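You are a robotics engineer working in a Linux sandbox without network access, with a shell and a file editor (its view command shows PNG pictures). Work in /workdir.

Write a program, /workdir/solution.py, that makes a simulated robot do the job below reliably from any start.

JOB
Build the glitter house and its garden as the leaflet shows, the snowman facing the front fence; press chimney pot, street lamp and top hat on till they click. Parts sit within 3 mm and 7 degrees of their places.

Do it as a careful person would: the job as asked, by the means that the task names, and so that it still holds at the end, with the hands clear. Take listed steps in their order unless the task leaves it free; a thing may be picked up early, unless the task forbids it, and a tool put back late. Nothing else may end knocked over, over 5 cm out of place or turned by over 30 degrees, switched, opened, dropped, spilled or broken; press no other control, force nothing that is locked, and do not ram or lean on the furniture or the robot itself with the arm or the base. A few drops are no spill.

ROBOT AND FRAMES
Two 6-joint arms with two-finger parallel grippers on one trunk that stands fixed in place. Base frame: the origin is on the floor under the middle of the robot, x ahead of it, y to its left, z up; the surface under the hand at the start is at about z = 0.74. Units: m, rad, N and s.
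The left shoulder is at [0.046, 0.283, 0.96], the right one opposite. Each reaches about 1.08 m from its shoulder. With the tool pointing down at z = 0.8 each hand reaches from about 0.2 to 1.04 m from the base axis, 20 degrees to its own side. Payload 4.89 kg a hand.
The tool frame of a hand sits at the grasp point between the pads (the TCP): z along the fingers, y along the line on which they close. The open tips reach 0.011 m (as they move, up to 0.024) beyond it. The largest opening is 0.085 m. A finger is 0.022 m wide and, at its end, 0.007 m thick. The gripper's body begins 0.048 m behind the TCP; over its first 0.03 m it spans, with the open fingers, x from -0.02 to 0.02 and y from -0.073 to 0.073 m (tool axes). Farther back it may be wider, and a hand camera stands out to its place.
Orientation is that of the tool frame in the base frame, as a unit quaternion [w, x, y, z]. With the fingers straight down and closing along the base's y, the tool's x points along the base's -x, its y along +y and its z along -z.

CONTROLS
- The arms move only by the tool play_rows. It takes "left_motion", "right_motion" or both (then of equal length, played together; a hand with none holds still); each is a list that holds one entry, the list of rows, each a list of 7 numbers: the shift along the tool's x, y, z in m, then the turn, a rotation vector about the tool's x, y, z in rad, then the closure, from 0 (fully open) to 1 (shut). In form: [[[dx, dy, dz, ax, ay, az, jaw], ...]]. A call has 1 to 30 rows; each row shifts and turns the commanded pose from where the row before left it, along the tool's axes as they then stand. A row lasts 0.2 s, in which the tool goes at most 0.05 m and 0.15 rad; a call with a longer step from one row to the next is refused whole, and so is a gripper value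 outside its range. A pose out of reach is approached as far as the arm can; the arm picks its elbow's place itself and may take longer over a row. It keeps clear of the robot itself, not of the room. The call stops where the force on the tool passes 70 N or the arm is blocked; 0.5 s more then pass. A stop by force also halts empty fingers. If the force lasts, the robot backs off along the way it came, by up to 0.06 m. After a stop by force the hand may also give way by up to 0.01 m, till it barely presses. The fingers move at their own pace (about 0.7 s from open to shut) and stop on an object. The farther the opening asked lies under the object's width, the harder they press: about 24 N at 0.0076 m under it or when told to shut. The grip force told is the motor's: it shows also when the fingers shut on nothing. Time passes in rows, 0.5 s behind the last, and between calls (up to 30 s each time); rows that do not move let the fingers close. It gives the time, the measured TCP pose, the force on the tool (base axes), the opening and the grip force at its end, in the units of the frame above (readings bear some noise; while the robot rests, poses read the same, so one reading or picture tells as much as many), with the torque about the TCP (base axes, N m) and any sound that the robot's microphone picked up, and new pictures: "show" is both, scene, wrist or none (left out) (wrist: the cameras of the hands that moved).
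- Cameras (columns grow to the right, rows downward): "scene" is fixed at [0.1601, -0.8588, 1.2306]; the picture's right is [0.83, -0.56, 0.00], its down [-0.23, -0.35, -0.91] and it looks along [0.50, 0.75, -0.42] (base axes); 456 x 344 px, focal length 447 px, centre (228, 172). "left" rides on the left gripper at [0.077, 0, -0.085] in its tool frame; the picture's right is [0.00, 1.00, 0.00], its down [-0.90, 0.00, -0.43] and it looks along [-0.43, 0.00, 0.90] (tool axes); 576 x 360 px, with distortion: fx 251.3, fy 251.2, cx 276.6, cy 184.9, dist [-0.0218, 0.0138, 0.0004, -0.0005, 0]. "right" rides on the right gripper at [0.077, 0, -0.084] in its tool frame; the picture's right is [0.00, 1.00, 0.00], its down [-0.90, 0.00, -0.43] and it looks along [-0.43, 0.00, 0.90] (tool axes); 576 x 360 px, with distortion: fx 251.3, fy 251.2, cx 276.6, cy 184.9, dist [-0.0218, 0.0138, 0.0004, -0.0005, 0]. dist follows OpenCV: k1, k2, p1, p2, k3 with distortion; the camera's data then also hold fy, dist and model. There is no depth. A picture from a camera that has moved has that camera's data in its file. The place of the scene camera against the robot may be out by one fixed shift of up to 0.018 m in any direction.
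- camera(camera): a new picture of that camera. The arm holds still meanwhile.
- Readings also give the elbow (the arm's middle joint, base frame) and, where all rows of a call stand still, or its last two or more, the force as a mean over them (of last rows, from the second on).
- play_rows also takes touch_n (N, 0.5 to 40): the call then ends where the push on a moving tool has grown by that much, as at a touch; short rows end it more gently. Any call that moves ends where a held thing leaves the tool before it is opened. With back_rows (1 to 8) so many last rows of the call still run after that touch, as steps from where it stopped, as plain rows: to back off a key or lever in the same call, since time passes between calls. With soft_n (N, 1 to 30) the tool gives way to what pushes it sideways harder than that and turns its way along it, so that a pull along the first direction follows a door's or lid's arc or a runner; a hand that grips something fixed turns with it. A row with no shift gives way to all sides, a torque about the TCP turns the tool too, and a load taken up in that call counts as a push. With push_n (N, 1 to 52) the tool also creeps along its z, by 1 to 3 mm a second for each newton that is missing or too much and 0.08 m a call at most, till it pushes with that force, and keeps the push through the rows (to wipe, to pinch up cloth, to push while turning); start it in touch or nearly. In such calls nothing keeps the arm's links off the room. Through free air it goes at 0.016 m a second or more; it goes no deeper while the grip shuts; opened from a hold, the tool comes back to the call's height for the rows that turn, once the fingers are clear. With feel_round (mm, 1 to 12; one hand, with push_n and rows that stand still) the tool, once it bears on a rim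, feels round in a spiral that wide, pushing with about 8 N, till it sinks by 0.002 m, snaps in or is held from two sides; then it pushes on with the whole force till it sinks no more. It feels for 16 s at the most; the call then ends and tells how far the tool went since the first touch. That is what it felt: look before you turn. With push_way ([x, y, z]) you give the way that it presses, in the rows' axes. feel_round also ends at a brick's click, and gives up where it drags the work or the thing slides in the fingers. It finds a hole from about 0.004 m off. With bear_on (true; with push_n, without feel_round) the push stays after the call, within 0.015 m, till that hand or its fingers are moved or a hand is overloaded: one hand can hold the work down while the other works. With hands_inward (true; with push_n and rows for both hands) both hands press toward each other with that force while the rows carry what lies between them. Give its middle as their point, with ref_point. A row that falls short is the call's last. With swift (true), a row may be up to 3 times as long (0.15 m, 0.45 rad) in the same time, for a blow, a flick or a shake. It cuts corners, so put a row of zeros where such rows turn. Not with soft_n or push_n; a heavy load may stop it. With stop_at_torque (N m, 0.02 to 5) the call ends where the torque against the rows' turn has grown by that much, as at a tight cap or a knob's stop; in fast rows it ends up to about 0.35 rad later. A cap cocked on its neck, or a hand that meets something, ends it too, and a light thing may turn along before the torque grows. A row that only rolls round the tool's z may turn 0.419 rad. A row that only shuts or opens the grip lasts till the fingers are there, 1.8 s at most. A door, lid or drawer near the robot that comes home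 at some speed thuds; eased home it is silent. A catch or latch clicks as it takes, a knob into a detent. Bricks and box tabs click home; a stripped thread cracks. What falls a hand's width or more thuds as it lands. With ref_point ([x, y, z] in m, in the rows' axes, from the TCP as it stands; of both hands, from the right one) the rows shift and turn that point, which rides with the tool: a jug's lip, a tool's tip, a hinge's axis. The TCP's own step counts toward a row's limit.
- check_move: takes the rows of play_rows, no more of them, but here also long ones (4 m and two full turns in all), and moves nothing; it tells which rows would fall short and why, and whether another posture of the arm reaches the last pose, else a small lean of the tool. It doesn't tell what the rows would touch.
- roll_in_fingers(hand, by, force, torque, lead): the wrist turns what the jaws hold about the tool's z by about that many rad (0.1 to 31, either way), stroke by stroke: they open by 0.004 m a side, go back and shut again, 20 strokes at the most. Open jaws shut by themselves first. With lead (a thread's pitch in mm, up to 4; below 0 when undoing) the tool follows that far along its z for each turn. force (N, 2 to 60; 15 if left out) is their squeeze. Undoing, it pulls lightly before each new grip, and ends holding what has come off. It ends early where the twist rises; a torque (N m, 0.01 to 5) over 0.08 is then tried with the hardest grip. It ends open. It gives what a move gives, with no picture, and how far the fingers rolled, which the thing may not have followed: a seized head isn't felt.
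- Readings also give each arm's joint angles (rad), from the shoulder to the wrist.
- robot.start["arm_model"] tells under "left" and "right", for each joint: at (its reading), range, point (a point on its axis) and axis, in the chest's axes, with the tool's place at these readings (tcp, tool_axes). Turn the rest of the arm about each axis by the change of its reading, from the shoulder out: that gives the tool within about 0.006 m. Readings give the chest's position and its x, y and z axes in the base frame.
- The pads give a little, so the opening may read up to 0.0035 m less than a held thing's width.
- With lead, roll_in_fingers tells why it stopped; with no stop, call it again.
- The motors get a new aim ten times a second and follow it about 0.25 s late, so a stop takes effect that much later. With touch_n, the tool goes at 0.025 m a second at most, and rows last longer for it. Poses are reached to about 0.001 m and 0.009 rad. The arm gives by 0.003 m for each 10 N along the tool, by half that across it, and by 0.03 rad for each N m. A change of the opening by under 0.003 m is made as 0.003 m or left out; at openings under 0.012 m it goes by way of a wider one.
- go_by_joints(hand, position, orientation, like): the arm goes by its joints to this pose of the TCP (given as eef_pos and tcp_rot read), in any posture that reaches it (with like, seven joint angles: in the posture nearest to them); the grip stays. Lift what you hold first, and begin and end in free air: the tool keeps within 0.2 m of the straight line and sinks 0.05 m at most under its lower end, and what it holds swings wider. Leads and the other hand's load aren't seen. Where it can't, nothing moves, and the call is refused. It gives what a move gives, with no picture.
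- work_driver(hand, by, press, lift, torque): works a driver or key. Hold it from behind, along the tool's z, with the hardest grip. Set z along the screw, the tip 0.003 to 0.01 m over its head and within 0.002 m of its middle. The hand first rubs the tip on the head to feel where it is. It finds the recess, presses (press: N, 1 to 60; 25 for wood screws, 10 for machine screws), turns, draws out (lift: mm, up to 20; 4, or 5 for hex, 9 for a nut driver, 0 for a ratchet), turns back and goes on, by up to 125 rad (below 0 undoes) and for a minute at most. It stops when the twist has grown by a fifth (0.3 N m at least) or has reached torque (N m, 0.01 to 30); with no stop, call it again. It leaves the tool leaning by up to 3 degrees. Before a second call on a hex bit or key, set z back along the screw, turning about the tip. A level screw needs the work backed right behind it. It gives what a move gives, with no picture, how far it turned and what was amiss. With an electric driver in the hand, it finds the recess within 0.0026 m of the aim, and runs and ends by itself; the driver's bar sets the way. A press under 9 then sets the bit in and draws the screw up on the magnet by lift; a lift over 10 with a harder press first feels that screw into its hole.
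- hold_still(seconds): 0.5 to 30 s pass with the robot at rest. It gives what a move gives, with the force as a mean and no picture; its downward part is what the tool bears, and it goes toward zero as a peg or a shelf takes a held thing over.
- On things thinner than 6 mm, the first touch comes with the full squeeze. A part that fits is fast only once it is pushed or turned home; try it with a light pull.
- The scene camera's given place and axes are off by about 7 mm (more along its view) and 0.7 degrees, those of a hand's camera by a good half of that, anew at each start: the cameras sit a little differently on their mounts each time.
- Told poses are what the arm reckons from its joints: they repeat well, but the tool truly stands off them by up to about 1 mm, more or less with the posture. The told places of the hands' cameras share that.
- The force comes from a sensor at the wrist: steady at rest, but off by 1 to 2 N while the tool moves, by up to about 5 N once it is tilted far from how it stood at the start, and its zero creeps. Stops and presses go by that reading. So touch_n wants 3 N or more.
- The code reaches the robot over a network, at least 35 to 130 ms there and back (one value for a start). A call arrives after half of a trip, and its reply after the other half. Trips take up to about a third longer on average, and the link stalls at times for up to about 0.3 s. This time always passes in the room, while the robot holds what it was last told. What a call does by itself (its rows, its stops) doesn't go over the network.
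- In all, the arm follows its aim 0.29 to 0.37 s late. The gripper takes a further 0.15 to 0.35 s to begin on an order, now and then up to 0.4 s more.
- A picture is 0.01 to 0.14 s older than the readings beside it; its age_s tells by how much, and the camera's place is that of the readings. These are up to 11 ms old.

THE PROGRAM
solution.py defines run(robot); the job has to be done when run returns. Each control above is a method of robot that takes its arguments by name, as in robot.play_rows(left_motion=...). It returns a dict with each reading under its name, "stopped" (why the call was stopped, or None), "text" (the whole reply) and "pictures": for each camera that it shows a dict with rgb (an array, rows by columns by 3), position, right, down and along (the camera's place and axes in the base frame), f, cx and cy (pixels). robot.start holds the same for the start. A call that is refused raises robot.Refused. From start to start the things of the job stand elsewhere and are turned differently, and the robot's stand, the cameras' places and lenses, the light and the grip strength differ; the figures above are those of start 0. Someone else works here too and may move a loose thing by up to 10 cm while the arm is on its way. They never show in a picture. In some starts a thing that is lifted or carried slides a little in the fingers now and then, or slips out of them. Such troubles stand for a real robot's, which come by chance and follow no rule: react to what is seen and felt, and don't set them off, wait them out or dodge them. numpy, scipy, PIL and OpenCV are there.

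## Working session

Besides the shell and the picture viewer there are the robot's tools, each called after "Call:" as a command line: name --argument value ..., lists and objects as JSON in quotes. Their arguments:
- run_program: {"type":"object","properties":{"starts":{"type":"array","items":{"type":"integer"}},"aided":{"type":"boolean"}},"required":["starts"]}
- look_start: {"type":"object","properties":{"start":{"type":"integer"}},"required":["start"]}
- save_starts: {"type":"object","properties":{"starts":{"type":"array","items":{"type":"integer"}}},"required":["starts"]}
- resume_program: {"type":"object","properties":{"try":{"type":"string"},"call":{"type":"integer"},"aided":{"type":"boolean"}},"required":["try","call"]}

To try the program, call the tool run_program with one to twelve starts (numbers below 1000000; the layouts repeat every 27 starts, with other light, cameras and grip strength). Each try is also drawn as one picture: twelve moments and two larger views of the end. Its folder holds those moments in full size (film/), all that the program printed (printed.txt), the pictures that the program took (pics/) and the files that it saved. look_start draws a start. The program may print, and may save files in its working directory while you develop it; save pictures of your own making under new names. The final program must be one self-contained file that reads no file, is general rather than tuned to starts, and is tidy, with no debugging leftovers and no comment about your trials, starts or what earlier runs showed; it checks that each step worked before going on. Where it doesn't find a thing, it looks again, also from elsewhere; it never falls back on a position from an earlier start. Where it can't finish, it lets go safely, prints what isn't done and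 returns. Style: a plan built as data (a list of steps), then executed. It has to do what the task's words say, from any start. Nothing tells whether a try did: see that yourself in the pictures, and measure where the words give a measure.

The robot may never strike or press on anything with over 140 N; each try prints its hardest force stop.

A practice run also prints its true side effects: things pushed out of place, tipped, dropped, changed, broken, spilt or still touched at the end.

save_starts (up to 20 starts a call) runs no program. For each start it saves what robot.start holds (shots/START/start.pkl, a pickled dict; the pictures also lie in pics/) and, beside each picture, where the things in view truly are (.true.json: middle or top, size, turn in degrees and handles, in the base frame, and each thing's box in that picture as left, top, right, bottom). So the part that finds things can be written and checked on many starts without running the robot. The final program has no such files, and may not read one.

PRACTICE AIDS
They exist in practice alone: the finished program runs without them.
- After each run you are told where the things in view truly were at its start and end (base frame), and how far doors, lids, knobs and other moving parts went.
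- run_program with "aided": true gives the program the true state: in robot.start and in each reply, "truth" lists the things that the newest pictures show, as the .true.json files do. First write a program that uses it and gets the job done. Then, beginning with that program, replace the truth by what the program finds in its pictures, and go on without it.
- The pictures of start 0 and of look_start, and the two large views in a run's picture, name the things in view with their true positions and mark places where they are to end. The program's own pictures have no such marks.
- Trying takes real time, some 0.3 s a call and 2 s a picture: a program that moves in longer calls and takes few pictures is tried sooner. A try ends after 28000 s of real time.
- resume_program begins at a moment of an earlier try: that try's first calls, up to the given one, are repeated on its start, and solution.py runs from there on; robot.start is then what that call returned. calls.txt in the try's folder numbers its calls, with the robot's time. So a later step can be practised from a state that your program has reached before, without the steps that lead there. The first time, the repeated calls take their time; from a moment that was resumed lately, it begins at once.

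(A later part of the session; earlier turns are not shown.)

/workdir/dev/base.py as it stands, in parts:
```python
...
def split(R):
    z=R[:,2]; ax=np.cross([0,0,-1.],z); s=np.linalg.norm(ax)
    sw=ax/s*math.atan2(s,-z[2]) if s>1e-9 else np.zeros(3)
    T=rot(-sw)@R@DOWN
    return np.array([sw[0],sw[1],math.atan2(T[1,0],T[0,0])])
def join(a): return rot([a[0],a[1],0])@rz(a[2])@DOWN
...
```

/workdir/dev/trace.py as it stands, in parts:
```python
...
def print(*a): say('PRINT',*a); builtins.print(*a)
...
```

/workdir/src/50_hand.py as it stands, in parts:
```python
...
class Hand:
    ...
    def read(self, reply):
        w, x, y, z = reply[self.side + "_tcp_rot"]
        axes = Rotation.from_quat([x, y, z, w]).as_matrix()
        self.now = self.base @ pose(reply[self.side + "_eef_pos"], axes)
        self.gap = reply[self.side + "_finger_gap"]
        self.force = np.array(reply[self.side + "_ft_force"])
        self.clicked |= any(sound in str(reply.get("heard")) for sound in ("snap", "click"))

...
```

Call:
run_program --starts '[3,11,2,4,8,9,12,16]' --aided true

```text
start 3: the program ran to its end; ended at 1695 s after 738 calls; force stops 0; side effects: none; picture: runs/026_start3/film.png
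truly, at the start (base frame, m): side wall middle [0.686, 0.255, 0.778], turned -90.0 degrees; side wall middle [0.616, 0.255, 0.778], turned -90.0 degrees; back gable middle [0.686, 0.162, 0.798], turned -90.0 degrees; door gable middle [0.616, 0.162, 0.798], turned -90.0 degrees; garden gate middle [0.546, 0.162, 0.772], turned -90.0 degrees; picket fence middle [0.546, 0.255, 0.769], turned -90.0 degrees; picket fence middle [0.546, 0.34, 0.769], turned -90.0 degrees; picket fence middle [0.616, 0.34, 0.769], turned -90.0 degrees; picket fence middle [0.686, 0.34, 0.769], turned -90.0 degrees; small glitter tree middle [0.488, -0.363, 0.777], turned -31.0 degrees; small glitter tree middle [0.482, -0.262, 0.777], turned -134.0 degrees; tall glitter tree middle [0.706, -0.431, 0.783], turned 59.0 degrees; battery tea light middle [0.557, -0.222, 0.769], turned -123.0 degrees; glitter roof middle [0.658, -0.272, 0.788], turned -90.0 degrees; snowman middle [0.551, -0.31, 0.778], turned -90.0 degrees; chimney pot middle [0.628, -0.519, 0.748], turned 3.0 degrees
truly, at the end (base frame, m): side wall middle [0.65, -0.044, 0.782], turned 0.0 degrees; back gable middle [0.681, -0.01, 0.802], turned -90.0 degrees; door gable middle [0.621, -0.01, 0.802], turned -90.0 degrees; garden gate middle [0.547, -0.01, 0.776], turned 90.0 degrees; picket fence middle [0.547, -0.123, 0.773], turned 89.0 degrees; picket fence middle [0.547, 0.044, 0.773], turned -90.0 degrees; picket fence middle [0.547, -0.064, 0.773], turned -90.0 degrees; picket fence middle [0.583, -0.167, 0.773], turned 0.0 degrees; small glitter tree middle [0.606, 0.056, 0.781], turned -93.0 degrees; small glitter tree middle [0.674, -0.15, 0.781], turned -86.0 degrees; tall glitter tree middle [0.675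, -0.09, 0.787], turned 151.0 degrees; glitter roof middle [0.65, -0.01, 0.842], turned 90.0 degrees; snowman middle [0.607, -0.116, 0.782], turned -87.0 degrees; chimney pot middle [0.65, -0.01, 0.882], turned -77.0 degrees; street lamp middle [0.583, -0.054, 0.799], turned -176.0 degrees; top hat middle [0.607, -0.116, 0.813], turned -168.0 degrees
middle fence: the part left the left hand
The house and its garden are built.

start 11: the program ran to its end; ended at 1640 s after 739 calls; force stops 0; side effects: none; picture: runs/026_start11/film.png
truly, at the start (base frame, m): side wall middle [0.586, 0.355, 0.778], turned -90.0 degrees; side wall middle [0.516, 0.355, 0.778], turned -90.0 degrees; back gable middle [0.586, 0.262, 0.798], turned -90.0 degrees; door gable middle [0.516, 0.262, 0.798], turned -90.0 degrees; garden gate middle [0.446, 0.262, 0.772], turned -90.0 degrees; picket fence middle [0.446, 0.355, 0.769], turned -90.0 degrees; picket fence middle [0.446, 0.44, 0.769], turned -90.0 degrees; picket fence middle [0.516, 0.44, 0.769], turned -90.0 degrees; picket fence middle [0.586, 0.44, 0.769], turned -90.0 degrees; small glitter tree middle [0.516, -0.28, 0.777], turned -90.0 degrees; small glitter tree middle [0.509, -0.362, 0.777], turned 93.0 degrees; tall glitter tree middle [0.456, -0.361, 0.783], turned -2.0 degrees; battery tea light middle [0.418, -0.128, 0.769], turned 171.0 degrees; glitter roof middle [0.558, -0.172, 0.788], turned -90.0 degrees; snowman middle [0.451, -0.21, 0.778], turned -90.0 degrees; chimney pot middle [0.614, -0.398, 0.747], turned -174.0 degrees
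truly, at the end (base frame, m): side wall middle [0.55, 0.055, 0.782], turned 0.0 degrees; back gable middle [0.58, 0.09, 0.802], turned -90.0 degrees; door gable middle [0.52, 0.09, 0.802], turned -90.0 degrees; garden gate middle [0.446, 0.089, 0.776], turned 90.0 degrees; picket fence middle [0.446, -0.024, 0.773], turned -90.0 degrees; picket fence middle [0.446, 0.143, 0.773], turned 90.0 degrees; picket fence middle [0.446, 0.035, 0.773], turned 90.0 degrees; picket fence middle [0.482, -0.068, 0.773], turned -180.0 degrees; small glitter tree middle [0.574, -0.05, 0.781], turned -40.0 degrees; small glitter tree middle [0.506, 0.155, 0.781], turned 33.0 degrees; tall glitter tree middle [0.574, 0.01, 0.787], turned 84.0 degrees; glitter roof middle [0.551, 0.09, 0.842], turned 90.0 degrees; snowman middle [0.506, -0.017, 0.782], turned -91.0 degrees; chimney pot middle [0.551, 0.09, 0.882], turned -50.0 degrees; street lamp middle [0.482, 0.045, 0.799], turned 74.0 degrees; top hat middle [0.506, -0.017, 0.813], turned 165.0 degrees
The house and its garden are built.

start 2: the program ran to its end; ended at 1704 s after 717 calls; force stops 0; side effects: none; picture: runs/026_start2/film.png
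truly, at the start (base frame, m): side wall middle [0.736, 0.405, 0.778], turned -90.0 degrees; side wall middle [0.666, 0.405, 0.778], turned -90.0 degrees; back gable middle [0.736, 0.312, 0.798], turned -90.0 degrees; door gable middle [0.666, 0.312, 0.798], turned -90.0 degrees; garden gate middle [0.596, 0.312, 0.772], turned -90.0 degrees; picket fence middle [0.596, 0.405, 0.769], turned -90.0 degrees; picket fence middle [0.596, 0.49, 0.769], turned -90.0 degrees; picket fence middle [0.666, 0.49, 0.769], turned -90.0 degrees; picket fence middle [0.736, 0.49, 0.769], turned -90.0 degrees; small glitter tree middle [0.666, -0.23, 0.777], turned -90.0 degrees; small glitter tree middle [0.552, -0.277, 0.777], turned -95.0 degrees; tall glitter tree middle [0.736, -0.23, 0.783], turned -90.0 degrees; battery tea light middle [0.575, -0.066, 0.769], turned -179.0 degrees; glitter roof middle [0.708, -0.122, 0.788], turned -90.0 degrees; snowman middle [0.601, -0.16, 0.778], turned -90.0 degrees; chimney pot middle [0.549, -0.162, 0.757], turned -26.0 degrees
truly, at the end (base frame, m): side wall middle [0.701, 0.106, 0.782], turned 0.0 degrees; back gable middle [0.731, 0.14, 0.802], turned -90.0 degrees; garden gate middle [0.597, 0.14, 0.776], turned 90.0 degrees; picket fence middle [0.597, 0.027, 0.773], turned -90.0 degrees; picket fence middle [0.597, 0.194, 0.773], turned 90.0 degrees; picket fence middle [0.597, 0.086, 0.773], turned 91.0 degrees; picket fence middle [0.633, -0.017, 0.773], turned 0.0 degrees; small glitter tree middle [0.657, 0.206, 0.781], turned -162.0 degrees; small glitter tree middle [0.725, 0.0, 0.781], turned -60.0 degrees; tall glitter tree middle [0.725, 0.06, 0.787], turned 5.0 degrees; glitter roof middle [0.701, 0.14,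 0.842], turned -90.0 degrees; snowman middle [0.657, 0.034, 0.782], turned -84.0 degrees; street lamp middle [0.633, 0.096, 0.799], turned 152.0 degrees; top hat middle [0.657, 0.034, 0.813], turned -20.0 degrees; half-made scrapbook page middle [0.64, -0.595, 0.74], its own corners [[0.556, -0.53, 0.74], [0.574, -0.679, 0.74], [0.723, -0.661, 0.74], [0.705, -0.512, 0.74]], 100% lying open
tea light: it has been moved
snowman: there is no room to take it
snowman: there is no room to take it
snowman: there is no room to take it
snowman: there is no room to take it
The house and its garden are built.

start 4: the program ran to its end; ended at 1704 s after 757 calls; force stops 0; side effects: none; picture: runs/026_start4/film.png
truly, at the start (base frame, m): side wall middle [0.736, 0.255, 0.778], turned -90.0 degrees; side wall middle [0.666, 0.255, 0.778], turned -90.0 degrees; back gable middle [0.736, 0.162, 0.798], turned -90.0 degrees; door gable middle [0.666, 0.162, 0.798], turned -90.0 degrees; garden gate middle [0.596, 0.162, 0.772], turned -90.0 degrees; picket fence middle [0.596, 0.255, 0.769], turned -90.0 degrees; picket fence middle [0.596, 0.34, 0.769], turned -90.0 degrees; picket fence middle [0.666, 0.34, 0.769], turned -90.0 degrees; picket fence middle [0.736, 0.34, 0.769], turned -90.0 degrees; small glitter tree middle [0.666, -0.38, 0.777], turned -90.0 degrees; small glitter tree middle [0.581, -0.489, 0.768], turned 86.0 degrees; tall glitter tree middle [0.73, -0.486, 0.774], turned 38.0 degrees; battery tea light middle [0.582, -0.245, 0.769], turned 141.0 degrees; glitter roof middle [0.702, -0.266, 0.788], turned -73.0 degrees; snowman middle [0.601, -0.31, 0.778], turned -90.0 degrees; chimney pot middle [0.534, -0.175, 0.757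], turned 29.0 degrees
truly, at the end (base frame, m): side wall middle [0.7, -0.045, 0.782], turned 0.0 degrees; back gable middle [0.731, -0.011, 0.802], turned -90.0 degrees; door gable middle [0.671, -0.011, 0.802], turned -90.0 degrees; garden gate middle [0.597, -0.011, 0.776], turned -90.0 degrees; picket fence middle [0.597, -0.124, 0.773], turned 90.0 degrees; picket fence middle [0.597, 0.044, 0.773], turned 90.0 degrees; picket fence middle [0.597, -0.065, 0.773], turned 90.0 degrees; picket fence middle [0.632, -0.168, 0.773], turned 0.0 degrees; small glitter tree middle [0.725, -0.151, 0.781], turned -47.0 degrees; small glitter tree middle [0.657, 0.056, 0.781], turned 26.0 degrees; tall glitter tree middle [0.725, -0.091, 0.787], turned -167.0 degrees; glitter roof middle [0.701, -0.011, 0.842], turned 90.0 degrees; snowman middle [0.657, -0.117, 0.782], turned -88.0 degrees; chimney pot middle [0.701, -0.011, 0.882], turned 23.0 degrees; street lamp middle [0.633, -0.055, 0.799], turned -154.0 degrees; top hat middle [0.657, -0.117, 0.813], turned 113.0 degrees
top hat: there is no room to take it
The house and its garden are built.

start 8: the program ran to its end; ended at 2505 s after 991 calls; force stops 0; side effects: none; picture: runs/026_start8/film.png
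truly, at the start (base frame, m): side wall middle [0.586, 0.255, 0.778], turned -90.0 degrees; side wall middle [0.516, 0.255, 0.778], turned -90.0 degrees; back gable middle [0.586, 0.162, 0.798], turned -90.0 degrees; door gable middle [0.516, 0.162, 0.798], turned -90.0 degrees; garden gate middle [0.446, 0.162, 0.772], turned -90.0 degrees; picket fence middle [0.446, 0.255, 0.769], turned -90.0 degrees; picket fence middle [0.446, 0.34, 0.769], turned -90.0 degrees; picket fence middle [0.516, 0.34, 0.769], turned -90.0 degrees; picket fence middle [0.586, 0.34, 0.769], turned -90.0 degrees; small glitter tree middle [0.485, -0.309, 0.762], turned -39.0 degrees; small glitter tree middle [0.382, -0.452, 0.777], turned -46.0 degrees; tall glitter tree middle [0.586, -0.38, 0.783], turned -90.0 degrees; battery tea light middle [0.435, -0.222, 0.769], turned -50.0 degrees; glitter roof middle [0.551, -0.257, 0.788], turned 115.0 degrees; snowman middle [0.454, -0.299, 0.778], turned -38.0 degrees; chimney pot middle [0.385, -0.346, 0.757], turned 132.0 degrees
truly, at the end (base frame, m): side wall middle [0.551, -0.045, 0.782], turned 0.0 degrees; back gable middle [0.581, -0.011, 0.802], turned -90.0 degrees; door gable middle [0.521, -0.011, 0.802], turned -90.0 degrees; garden gate middle [0.447, -0.01, 0.776], turned -90.0 degrees; picket fence middle [0.447, -0.124, 0.773], turned 90.0 degrees; picket fence middle [0.447, 0.043, 0.773], turned -90.0 degrees; picket fence middle [0.447, -0.065, 0.773], turned 90.0 degrees; picket fence middle [0.484, -0.168, 0.773], turned 180.0 degrees; small glitter tree middle [0.507, 0.055, 0.781], turned -60.0 degrees; small glitter tree middle [0.575, -0.151, 0.781], turned 3.0 degrees; tall glitter tree middle [0.575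, -0.091, 0.787], turned -4.0 degrees; glitter roof middle [0.551, -0.011, 0.842], turned -90.0 degrees; snowman middle [0.507, -0.117, 0.782], turned -90.0 degrees; chimney pot middle [0.551, -0.011, 0.882], turned 129.0 degrees; street lamp middle [0.483, -0.055, 0.799], turned -163.0 degrees; top hat middle [0.507, -0.117, 0.813], turned -131.0 degrees
top hat: it has been moved
The house and its garden are built.

start 9: the program ran to its end; ended at 1748 s after 759 calls; force stops 0; side effects: none; picture: runs/026_start9/film.png
truly, at the start (base frame, m): side wall middle [0.736, 0.305, 0.778], turned -90.0 degrees; side wall middle [0.666, 0.305, 0.778], turned -90.0 degrees; back gable middle [0.736, 0.212, 0.798], turned -90.0 degrees; door gable middle [0.666, 0.212, 0.798], turned -90.0 degrees; garden gate middle [0.596, 0.212, 0.772], turned -90.0 degrees; picket fence middle [0.596, 0.305, 0.769], turned -90.0 degrees; picket fence middle [0.596, 0.39, 0.769], turned -90.0 degrees; picket fence middle [0.666, 0.39, 0.769], turned -90.0 degrees; picket fence middle [0.736, 0.39, 0.769], turned -90.0 degrees; small glitter tree middle [0.533, -0.198, 0.777], turned -97.0 degrees; small glitter tree middle [0.54, -0.308, 0.777], turned 34.0 degrees; tall glitter tree middle [0.729, -0.437, 0.774], turned 180.0 degrees; battery tea light middle [0.608, -0.206, 0.769], turned -25.0 degrees; glitter roof middle [0.708, -0.222, 0.788], turned -90.0 degrees; snowman middle [0.601, -0.26, 0.778], turned -90.0 degrees; chimney pot middle [0.558, -0.403, 0.757], turned -4.0 degrees
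truly, at the end (base frame, m): side wall middle [0.702, 0.005, 0.782], turned 0.0 degrees; back gable middle [0.732, 0.04, 0.802], turned -90.0 degrees; door gable middle [0.672, 0.04, 0.802], turned -90.0 degrees; garden gate middle [0.598, 0.04, 0.776], turned 90.0 degrees; picket fence middle [0.598, -0.014, 0.773], turned -90.0 degrees; picket fence middle [0.598, 0.094, 0.773], turned 90.0 degrees; picket fence middle [0.598, -0.073, 0.773], turned -90.0 degrees; picket fence middle [0.634, -0.117, 0.773], turned 180.0 degrees; small glitter tree middle [0.726, -0.101, 0.781], turned -47.0 degrees; small glitter tree middle [0.658, 0.106, 0.781], turned -27.0 degrees; tall glitter tree middle [0.726, -0.041, 0.787], turned -28.0 degrees; glitter roof middle [0.702, 0.04, 0.842], turned -90.0 degrees; snowman middle [0.658, -0.066, 0.782], turned -89.0 degrees; chimney pot middle [0.702, 0.04, 0.882], turned -7.0 degrees; street lamp middle [0.634, -0.004, 0.799], turned 157.0 degrees; top hat middle [0.658, -0.066, 0.813], turned -69.0 degrees
back gable: there is no room to take it
back gable: it is not where it was last seen
back gable: the left hand cannot get a view of the back gable
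back gable: the left hand cannot get a view of the back gable
back gable: the left hand cannot get a view of the back gable
back gable: the left hand cannot get a view of the back gable
back gable: the left hand cannot get a view of the back gable
back gable: the left hand cannot get a view of the back gable
back gable: the left hand cannot get a view of the back gable
back gable: the left hand cannot get a view of the back gable
back gable: the left hand cannot get a view of the back gable
back gable: the left hand cannot get a view of the back gable
Stopped: the back gable would not go into its place
Not done: back gable

start 12: the program ran to its end; ended at 1472 s after 690 calls; force stops 0; side effects: none; picture: runs/026_start12/film.png
truly, at the start (base frame, m): side wall middle [0.736, 0.255, 0.778], turned -90.0 degrees; side wall middle [0.666, 0.255, 0.778], turned -90.0 degrees; back gable middle [0.736, 0.162, 0.798], turned -90.0 degrees; door gable middle [0.666, 0.162, 0.798], turned -90.0 degrees; garden gate middle [0.596, 0.162, 0.772], turned -90.0 degrees; picket fence middle [0.596, 0.255, 0.769], turned -90.0 degrees; picket fence middle [0.596, 0.34, 0.769], turned -90.0 degrees; picket fence middle [0.666, 0.34, 0.769], turned -90.0 degrees; picket fence middle [0.736, 0.34, 0.769], turned -90.0 degrees; small glitter tree middle [0.674, -0.457, 0.762], turned 154.0 degrees; small glitter tree middle [0.725, -0.556, 0.753], turned 165.0 degrees; tall glitter tree middle [0.736, -0.38, 0.783], turned -90.0 degrees; battery tea light middle [0.64, -0.232, 0.769], turned -36.0 degrees; glitter roof middle [0.735, -0.277, 0.788], turned 86.0 degrees; snowman middle [0.601, -0.31, 0.778], turned -90.0 degrees; chimney pot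 middle [0.747, -0.426, 0.757], turned -62.0 degrees
truly, at the end (base frame, m): side wall middle [0.701, -0.044, 0.782], turned 0.0 degrees; back gable middle [0.731, -0.01, 0.802], turned -90.0 degrees; door gable middle [0.671, -0.01, 0.802], turned -90.0 degrees; garden gate middle [0.597, -0.01, 0.776], turned -91.0 degrees; picket fence middle [0.597, -0.122, 0.773], turned 90.0 degrees; picket fence middle [0.597, -0.064, 0.773], turned 89.0 degrees; picket fence middle [0.597, 0.045, 0.773], turned 89.0 degrees; picket fence middle [0.632, -0.167, 0.773], turned 180.0 degrees; small glitter tree middle [0.725, -0.15, 0.781], turned -30.0 degrees; small glitter tree middle [0.658, 0.057, 0.781], turned -120.0 degrees; tall glitter tree middle [0.725, -0.09, 0.787], turned -37.0 degrees; glitter roof middle [0.701, -0.01, 0.842], turned 90.0 degrees; snowman middle [0.657, -0.115, 0.782], turned -92.0 degrees; chimney pot middle [0.701, -0.01, 0.882], turned -140.0 degrees; street lamp middle [0.633, -0.054, 0.799], turned 153.0 degrees; top hat middle [0.657, -0.115, 0.813], turned 145.0 degrees
back gable: the left hand cannot reach its goal
tall tree: the part left the right hand
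The house and its garden are built.

start 16: the program ran to its end; ended at 2129 s after 878 calls; force stops 0; side effects: none; picture: runs/026_start16/film.png
truly, at the start (base frame, m): side wall middle [0.736, 0.255, 0.778], turned -90.0 degrees; side wall middle [0.666, 0.255, 0.778], turned -90.0 degrees; back gable middle [0.736, 0.162, 0.798], turned -90.0 degrees; door gable middle [0.666, 0.162, 0.798], turned -90.0 degrees; garden gate middle [0.596, 0.162, 0.772], turned -90.0 degrees; picket fence middle [0.596, 0.255, 0.769], turned -90.0 degrees; picket fence middle [0.596, 0.34, 0.769], turned -90.0 degrees; picket fence middle [0.666, 0.34, 0.769], turned -90.0 degrees; picket fence middle [0.736, 0.34, 0.769], turned -90.0 degrees; small glitter tree middle [0.54, -0.394, 0.777], turned 157.0 degrees; small glitter tree middle [0.541, -0.157, 0.777], turned 139.0 degrees; tall glitter tree middle [0.547, -0.468, 0.783], turned 4.0 degrees; battery tea light middle [0.616, -0.258, 0.769], turned -134.0 degrees; glitter roof middle [0.741, -0.274, 0.784], turned 174.0 degrees; snowman middle [0.601, -0.31, 0.778], turned -90.0 degrees; chimney pot middle [0.55, -0.25, 0.757], turned 15.0 degrees
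truly, at the end (base frame, m): side wall middle [0.702, -0.044, 0.782], turned 0.0 degrees; side wall middle [0.702, 0.025, 0.782], turned 0.0 degrees; back gable middle [0.732, -0.01, 0.802], turned -90.0 degrees; door gable middle [0.672, -0.01, 0.802], turned -90.0 degrees; garden gate middle [0.598, -0.009, 0.776], turned -90.0 degrees; picket fence middle [0.598, -0.123, 0.773], turned 90.0 degrees; picket fence middle [0.598, 0.044, 0.773], turned -90.0 degrees; picket fence middle [0.634, -0.167, 0.773], turned 0.0 degrees; picket fence middle [0.598, -0.064, 0.773], turned -90.0 degrees; small glitter tree middle [0.726, -0.15, 0.781], turned -159.0 degrees; small glitter tree middle [0.658, 0.057, 0.781], turned 75.0 degrees; tall glitter tree middle [0.726, -0.09, 0.787], turned 92.0 degrees; glitter roof middle [0.702, -0.01, 0.842], turned -90.0 degrees; snowman middle [0.657, -0.116, 0.782], turned -92.0 degrees; chimney pot middle [0.702, -0.01, 0.882], turned 18.0 degrees; street lamp middle [0.634, -0.054, 0.799], turned 113.0 degrees
The house and its garden are built.
```

```bash
cd /workdir; ls runs/026_start2 | grep -v "pkl"; cat > dev/sum.py <<'E'
# anomalies in run logs: sum.py 026
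import sys,glob,re
for r in sorted(glob.glob(f'/workdir/runs/{sys.argv[1]}*/'),key=lambda r:int(r[:-1].split('start')[1])):
    L=open(r+'log.txt').read().split('\n'); steps=[]; cur=['init',[]]
    for l in L:
        if '== STEP' in l: steps.append(cur); cur=[l.split('STEP ')[1],[]]
        cur[1].append(l)
    steps.append(cur); o=[]
    for name,ls in steps:
        t='\n'.join(ls); c=lambda w:len(re.findall(w,t)); f=[]
        if c('] move ')>1: f.append('%dmv'%c('] move '))
        if c('] search')>(8 if name=='init' else 0) and name!='init': f.append('%dse'%c('] search'))
        if c('  touch')>2+c('] move '): f.append('%dto'%c('  touch'))
        if c('PRINT') and not c('PRINT The house'): f.append('%dP'%c('PRINT'))
        if c('BARRED'): f.append('%dB'%c('BARRED'))
        if c('NONE'): f.append('%dN'%c('NONE'))
        if name in('chimney pot','street lamp','top hat') and not c('heard snap'): f.append('NOSNAP')
        sc=[float(x) for x in re.findall(r'close v\d+ [a-z ]+ (\d\.\d\d)',t)]
        if sc and min(sc)<0.38: f.append('sc%.2f'%min(sc))
        if f: o.append(name+':'+','.join(f))
    ins=[m for m in re.findall(r'inspect ([a-z ]+) (\S+) (\w+)','\n'.join(L)) if float(m[1])<0.25 or m[2]!='True']
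    print(r.split('/')[-2],L[-2].split(']')[0]+']',' | '.join(o),'INSP',*['%s %s %s;'%m for m in ins])
E
python3 dev/sum.py 026
```

```text
calls.txt
film
film.png
log.txt
pics
printed.txt
solution.py
026_start2 [717 1704 2046] tea light:2mv,1se,1P INSP snowman 0.44 False;
026_start3 [738 1695 2047] init:1N | right wall:1se | door gable:2se,1N | chimney pot:2mv | middle fence:2mv,1se,1P INSP
026_start4 [757 1704 2119] init:1N,sc0.31 | door gable:2se,1N | top hat:18to,1P | side fence:sc0.33 INSP
026_start8 [991 2505 2995] init:2N | tea light:2mv | right wall:2se,1N | left wall:3se,2N | door gable:3se,2N | back gable:2se,1N | left tree:2mv | street lamp:2B | top hat:2mv,1se,1P | gate:1se | right fence:3se,2N | middle fence:sc0.25 | middle fence:2se,1N INSP middle fence 0.44 False;
026_start9 [759 1748 2163] tea light:2mv | back gable:4se,14P,3N,sc0.37 INSP back gable 0.02 True;
026_start11 [739 1640 1927] right wall:1se | left wall:1se | chimney pot:2mv,8to | street lamp:2mv INSP
026_start12 [690 1472 1756] back gable:2mv,1P | roof:4to | tall tree:1se,1P INSP
026_start16 [878 2129 2672] init:2N | right wall:3se,2N | left wall:3se,2N | door gable:3se,2N | back gable:3se,2N | street lamp:2mv | snowman:2mv | side fence:sc0.37 INSP
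```

```bash
cd /workdir/runs; f(){ sed -n "/STEP $2/,/STEP $3/p" 026_start$1/log.txt | cut -d' ' -f1,4- | cut -c1-150 | head -${4:-40}; }; echo S2; f 2 snowman gate 22; grep -A30 "inspect tea" 026_start2/log.txt | grep -v "inspect.*True" | cut -d' ' -f1,4- | cut -c1-140; echo S4; f 4 "top hat" gate; echo S12; f 12 "back gable" roof 16
```

```text
S2
[446 == STEP snowman
[453 close v114 snowman 0.56 [ -59.5 -270.   -13. ] t0 y-3 err [-0.5  0.8  0.7] tilt 0.0/0.0 yaw -3.2
[455 move 0.4 take 0.1 lean 0 open 44 leave 0.1 lean 0 open 42 to [ -4. -76.  -9.] t0 y-0
[461 picked gap 26.0 f 23
[465 inhand v117 snowman 0.42 moved [-0.2  0.2 -0. ] | prior err [-0.9 -0.1  0.1] tilt 0.1/0.0 yaw -3.0 | fit err [-1.1  0.1  0.1] tilt 0.4/0.0 yaw -3
[468   touch [-0.7 -0.1  0. ] [1.  0.2 0.7]
[475 close v118 snowman 0.52 [ -3.6 -75.9  -9. ] t0 y3 err [-0.2  0.7  0.7] tilt 0.0/0.0 yaw 0.2
[475 == STEP top hat
[482 close v121 top hat 0.63 [  31.  -455.7  -10. ] t103 y83 -
[484 move 2.6 take 0.6 lean 63 open 34 leave 0.4 lean 40 open 32 to [ -3.6 -75.9  42. ] t0 y0
[491 picked gap 15.6 f 21
[495 inhand v124 top hat 0.26 moved [0.2 0.  0.6] | prior - | fit -
[498   touch [ 1.1 -0.7  7.3] [1.3 2.8 2.3]
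[501   heard snap
[502   touch [-0.1 -0.9  1. ] [0.4 2.5 1.1]
[509 close v125 top hat 0.66 [ -3.7 -76.3  42.7] t3 y2 -
[509 == STEP gate
[680 == STEP snowman
[687 close v167 snowman 0.53 [ -3.8 -76.3  -9. ] t0 y4 err [-0.4  0.3  0.7] tilt 0.0/0.0 yaw -1.7
[687 PRINT snowman: there is no room to take it
[694 close v170 snowman 0.51 [ -3.9 -76.4  -9. ] t0 y5 err [-0.5  0.2  0.7] tilt 0.0/0.0 yaw -1.4
[694 PRINT snowman: there is no room to take it
S4
[468 == STEP top hat
[477 close v119 top hat 0.40 [ 111.9 -327.4   -5.6] t177 y180 -
[477 PRINT top hat: there is no room to take it
[486 close v122 top hat 0.39 [ 112.1 -326.5  -19. ] t14 y-0 -
[488 move 1.0 take 0.2 lean 7 open 34 leave 0.2 lean 20 open 32 to [ -3.5 -75.1  42. ] t0 y0
[496 picked gap 15.7 f 20
[500 inhand v125 top hat 0.57 moved [ 0.4 -0.   1.8] | prior - | fit -
[503   touch [-0.4 -0.   7.4] [-1.3 -0.1  0.4]
[507   touch [-1.5 -1.7  7.8] [-1.1 -0.7  1.2]
[511   touch [-2.1  0.1  8. ] [-1.3 -0.1  1. ]
[515   touch [-1.1  1.3  7.7] [-1.1 -0.9  0.2]
[519   touch [0.9 1.4 7.1] [-1.2 -0.4  0.6]
[523   touch [ 1.9 -0.   6.7] [-0.8  0.   0.3]
[527   touch [ 0.8 -1.4  7. ] [-1.2 -0.7  0.2]
[531   touch [-2.5 -1.8  8.2] [-0.7 -0.4  1.2]
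[535   touch [-2.5  1.5  8.2] [-1.5 -0.5  0.7]
[539   touch [-0.   3.6  7.5] [-0.7 -0.3  0.3]
[543   touch [2.4 1.2 6.5] [-0.7 -0.4  0.5]
[547   touch [ 2.2 -1.   6.6] [-1.2 -0.4  0.5]
[551   touch [-0.3 -2.7  7.7] [-0.8 -0.6  0.4]
[555   touch [-2.4 -2.8  8.1] [-0.7 -0.7  0.7]
[559   touch [-4.   0.4  8.7] [-1.  -0.4  0.4]
[563   touch [-1.9  3.5  8.3] [-1.1 -0.7  0.9]
[567   touch [1.6 3.6 6.8] [-1.1 -1.  -0.2]
[571   touch [ 3.9 -0.   1.3] [-0.7  0.   0.2]
[572   push 8 [ 3.7 -0.2  0.2] [-0.6  0.   7.4]
[573   heard snap
[573   push 13 [ 3.8  0.1 -1.6] [-1.9  0.2 12.1]
[581 close v126 top hat 0.79 [ -3.5 -75.4  42.3] t0 y1 -
[581 == STEP gate
S12
[180 == STEP back gable
[187 close v51 back gable 0.59 [ 74.7 201.8 -13. ] t0 y0 err [0.  0.8 0.3] tilt 0.0/0.0 yaw -0.2
[189 move 0.3 take 0.1 lean 0 open 23 leave 0.2 lean 0 open 21 to [70. 30. -9.] t0 y0
[196 picked gap 4.7 f 32
[206 inhand v54 back gable 0.65 moved [  0.    0.1 -12.1] | prior err [ 0.3 -0.1 17. ] tilt 0.3/0.0 yaw -0.2 | fit err [ 0.3 -0.1  4.9] tilt 0.4/0.0 y
[209   touch [ 0.1 -0.1 24.4] [ 0.2 -0.8  1. ]
[210   push 8 [ 0.2 -0.3 24.2] [-1.6 -0.6  8.2]
[211   stopped stopped in row 5 (left hand): it sank and bears again, or is held from two sides; the commanded pose is now the measured one
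[212   push 10 feel_round [-0.2 -0.1 16.4] [ 0.2 -0.3  0.8]
[213 PRINT back gable: the left hand cannot reach its goal
[221 close v56 back gable 0.63 [ 74.6 202.  -13. ] t0 y0 err [-0.1  0.9  0.3] tilt 0.0/0.0 yaw -0.2
[223 move 0.3 take 0.1 lean 0 open 23 leave 0.2 lean 0 open 21 to [70. 30. -9.] t0 y0
[229 picked gap 5.1 f 32
[233 inhand v59 back gable 0.75 moved [-0.2  0.2 -0.3] | prior err [0.1 1.1 0.6] tilt 0.2/0.0 yaw -0.2 | fit err [-0.1  1.3  0.3] tilt 0.4/0.0 yaw -0.
[234   free [ 3.9 -0.2 12.1] [0.  0.1 0.3]
[238   touch [ 0.4  0.1 -0.2] [ 0.5 -0.3  0. ]
```

```bash
cd /workdir/runs; for s in 16 8 3; do echo S$s; sed -n "1,/STEP left wall/p" 026_start$s/log.txt | grep -v "cal \|touch\|push\|stopped\|inhand\|picked\|move " | grep -i "fence\|gate\|NONE\|CONTRA\|STEP" | cut -d' ' -f1,4- | cut -c1-120; done
```

```text
S16
[46 search v16 gate 0.65 [-65.6 201.9 -13. ] t0 y0
[46 search v16 right fence 0.51 [-65.6 295.4 -13. ] t0 y0
[46 search v16 middle fence 0.42 [90.4 72.3  3.8] t22 y-179
[46 search v16 left fence 0.41 [-65.6 380.3 -13. ] t0 y0
[46 search v16 side fence 0.38 [  4.2 380.3 -13. ] t0 y0
[51 close v20 middle fence NONE
[51 search v16 middle fence 0.36 [144.4 415.7 -34.1] t26 y179
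[58 close v22 middle fence NONE
[65 close v24 left fence 0.51 [-65.8 380.  -13. ] t0 y-0 err [ 1.2  0.8 -0.2] tilt 0.0/0.0 yaw -0.1
[70 close v26 side fence 0.55 [  4.2 380.1 -13. ] t0 y-0 err [ 1.2  0.7 -0.2] tilt 0.0/0.0 yaw -0.1
[76 search v28 middle fence 0.33 [ 74.9 380.1 -13. ] t0 y-0
[81 close v31 middle fence 0.62 [ 74.2 380.4 -13. ] t0 y-0 err [ 1.1  0.9 -0.2] tilt 0.0/0.0 yaw -0.1
[81 == STEP tea light
[112 == STEP right wall
[115 CONTRADICTS v40 middle fence
[123 search v41 middle fence 0.39 [91.2 58.9  2.3] t22 y178
[128 close v45 middle fence NONE
[128 search v41 middle fence 0.33 [162.2 474.7 -15.1] t29 y-92
[134 close v47 middle fence NONE
[141 search v49 middle fence 0.34 [ 74.8 380.2 -13. ] t0 y0
[146 close v52 middle fence 0.70 [ 74.4 380.2 -13. ] t0 y-0 err [ 1.3  0.7 -0.2] tilt 0.0/0.0 yaw -0.1
[185 == STEP left wall
S8
[56 search v20 gate 0.63 [-64.9 202.  -13. ] t0 y0
[56 search v20 right fence 0.48 [-64.8 295.3 -13. ] t0 y-0
[56 search v20 middle fence 0.43 [  5.2 380.1 -13. ] t0 y-0
[56 search v20 left fence 0.39 [-64.8 380.1 -13. ] t0 y0
[56 search v20 side fence 0.37 [141.6 421.4 -35.6] t24 y175
[62 close v24 middle fence 0.49 [  5.1 380.1 -13. ] t0 y0 err [-0.3 -0.9 -0.1] tilt 0.0/0.0 yaw 0.1
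[67 close v26 left fence 0.57 [-64.9 379.9 -13. ] t0 y-0 err [-0.3 -1.3 -0.1] tilt 0.0/0.0 yaw 0.1
[72 close v28 side fence NONE
[72 search v20 side fence 0.37 [170.9 473.1 -13.7] t35 y-90
[83 close v32 side fence NONE
[91 search v34 side fence 0.37 [ 75.3 380.1 -13. ] t0 y-0
[96 close v37 side fence 0.61 [ 75.2 379.3 -13. ] t0 y-0 err [-0.2 -1.6 -0.1] tilt 0.0/0.0 yaw 0.1
[96 == STEP tea light
[155 == STEP right wall
[158 CONTRADICTS v50 side fence
[166 search v51 side fence 0.36 [94.3 30.1  8.8] t33 y163
[171 close v55 side fence NONE
[171 search v51 side fence 0.35 [140.7 422.7 -33.8] t24 y176
[185 close v59 side fence 0.63 [ 75.4 379.9 -13. ] t0 y-0 err [ 0.  -1.1 -0.1] tilt 0.0/0.0 yaw 0.1
[216 == STEP left wall
S3
[41 search v14 gate 0.73 [-65.8 201.8 -13. ] t0 y0
[41 search v14 right fence 0.50 [-65.7 295.2 -13. ] t0 y0
[41 search v14 middle fence 0.50 [  4.2 380.  -13. ] t0 y0
[41 search v14 left fence 0.46 [-65.7 380.2 -13. ] t0 y-0
[41 search v14 side fence 0.42 [162.2 477.6 -17.6] t35 y-93
[46 close v18 side fence NONE
[46 search v14 side fence 0.38 [ 74.2 380.  -13. ] t0 y0
[51 close v20 side fence 0.63 [ 74.  379.9 -13. ] t0 y-0 err [-0.3  1.4 -0.1] tilt 0.0/0.0 yaw -0.1
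[51 == STEP tea light
[81 == STEP right wall
[84 CONTRADICTS v29 side fence
[92 search v30 side fence 0.35 [ 74.  380.1 -13. ] t0 y0
[97 close v34 side fence 0.68 [ 74.3 380.4 -13. ] t0 y-0 err [-0.   1.9 -0.2] tilt 0.0/0.0 yaw -0.1
[128 == STEP left wall
```

```bash
cd /workdir; ls; wc -l src/*.py
```

```text
__pycache__
bak
dev
pics
runs
shots
solution.py
src
start0
v
  106 src/00_head.py
   86 src/05_solid.py
  180 src/10_kit.py
   48 src/15_gripper.py
   77 src/20_view.py
  129 src/30_plate.py
  266 src/35_parts.py
  140 src/38_find.py
   78 src/40_relief.py
  232 src/50_hand.py
  133 src/60_plan.py
   41 src/65_steps.py
  433 src/70_build.py
 1949 total
```

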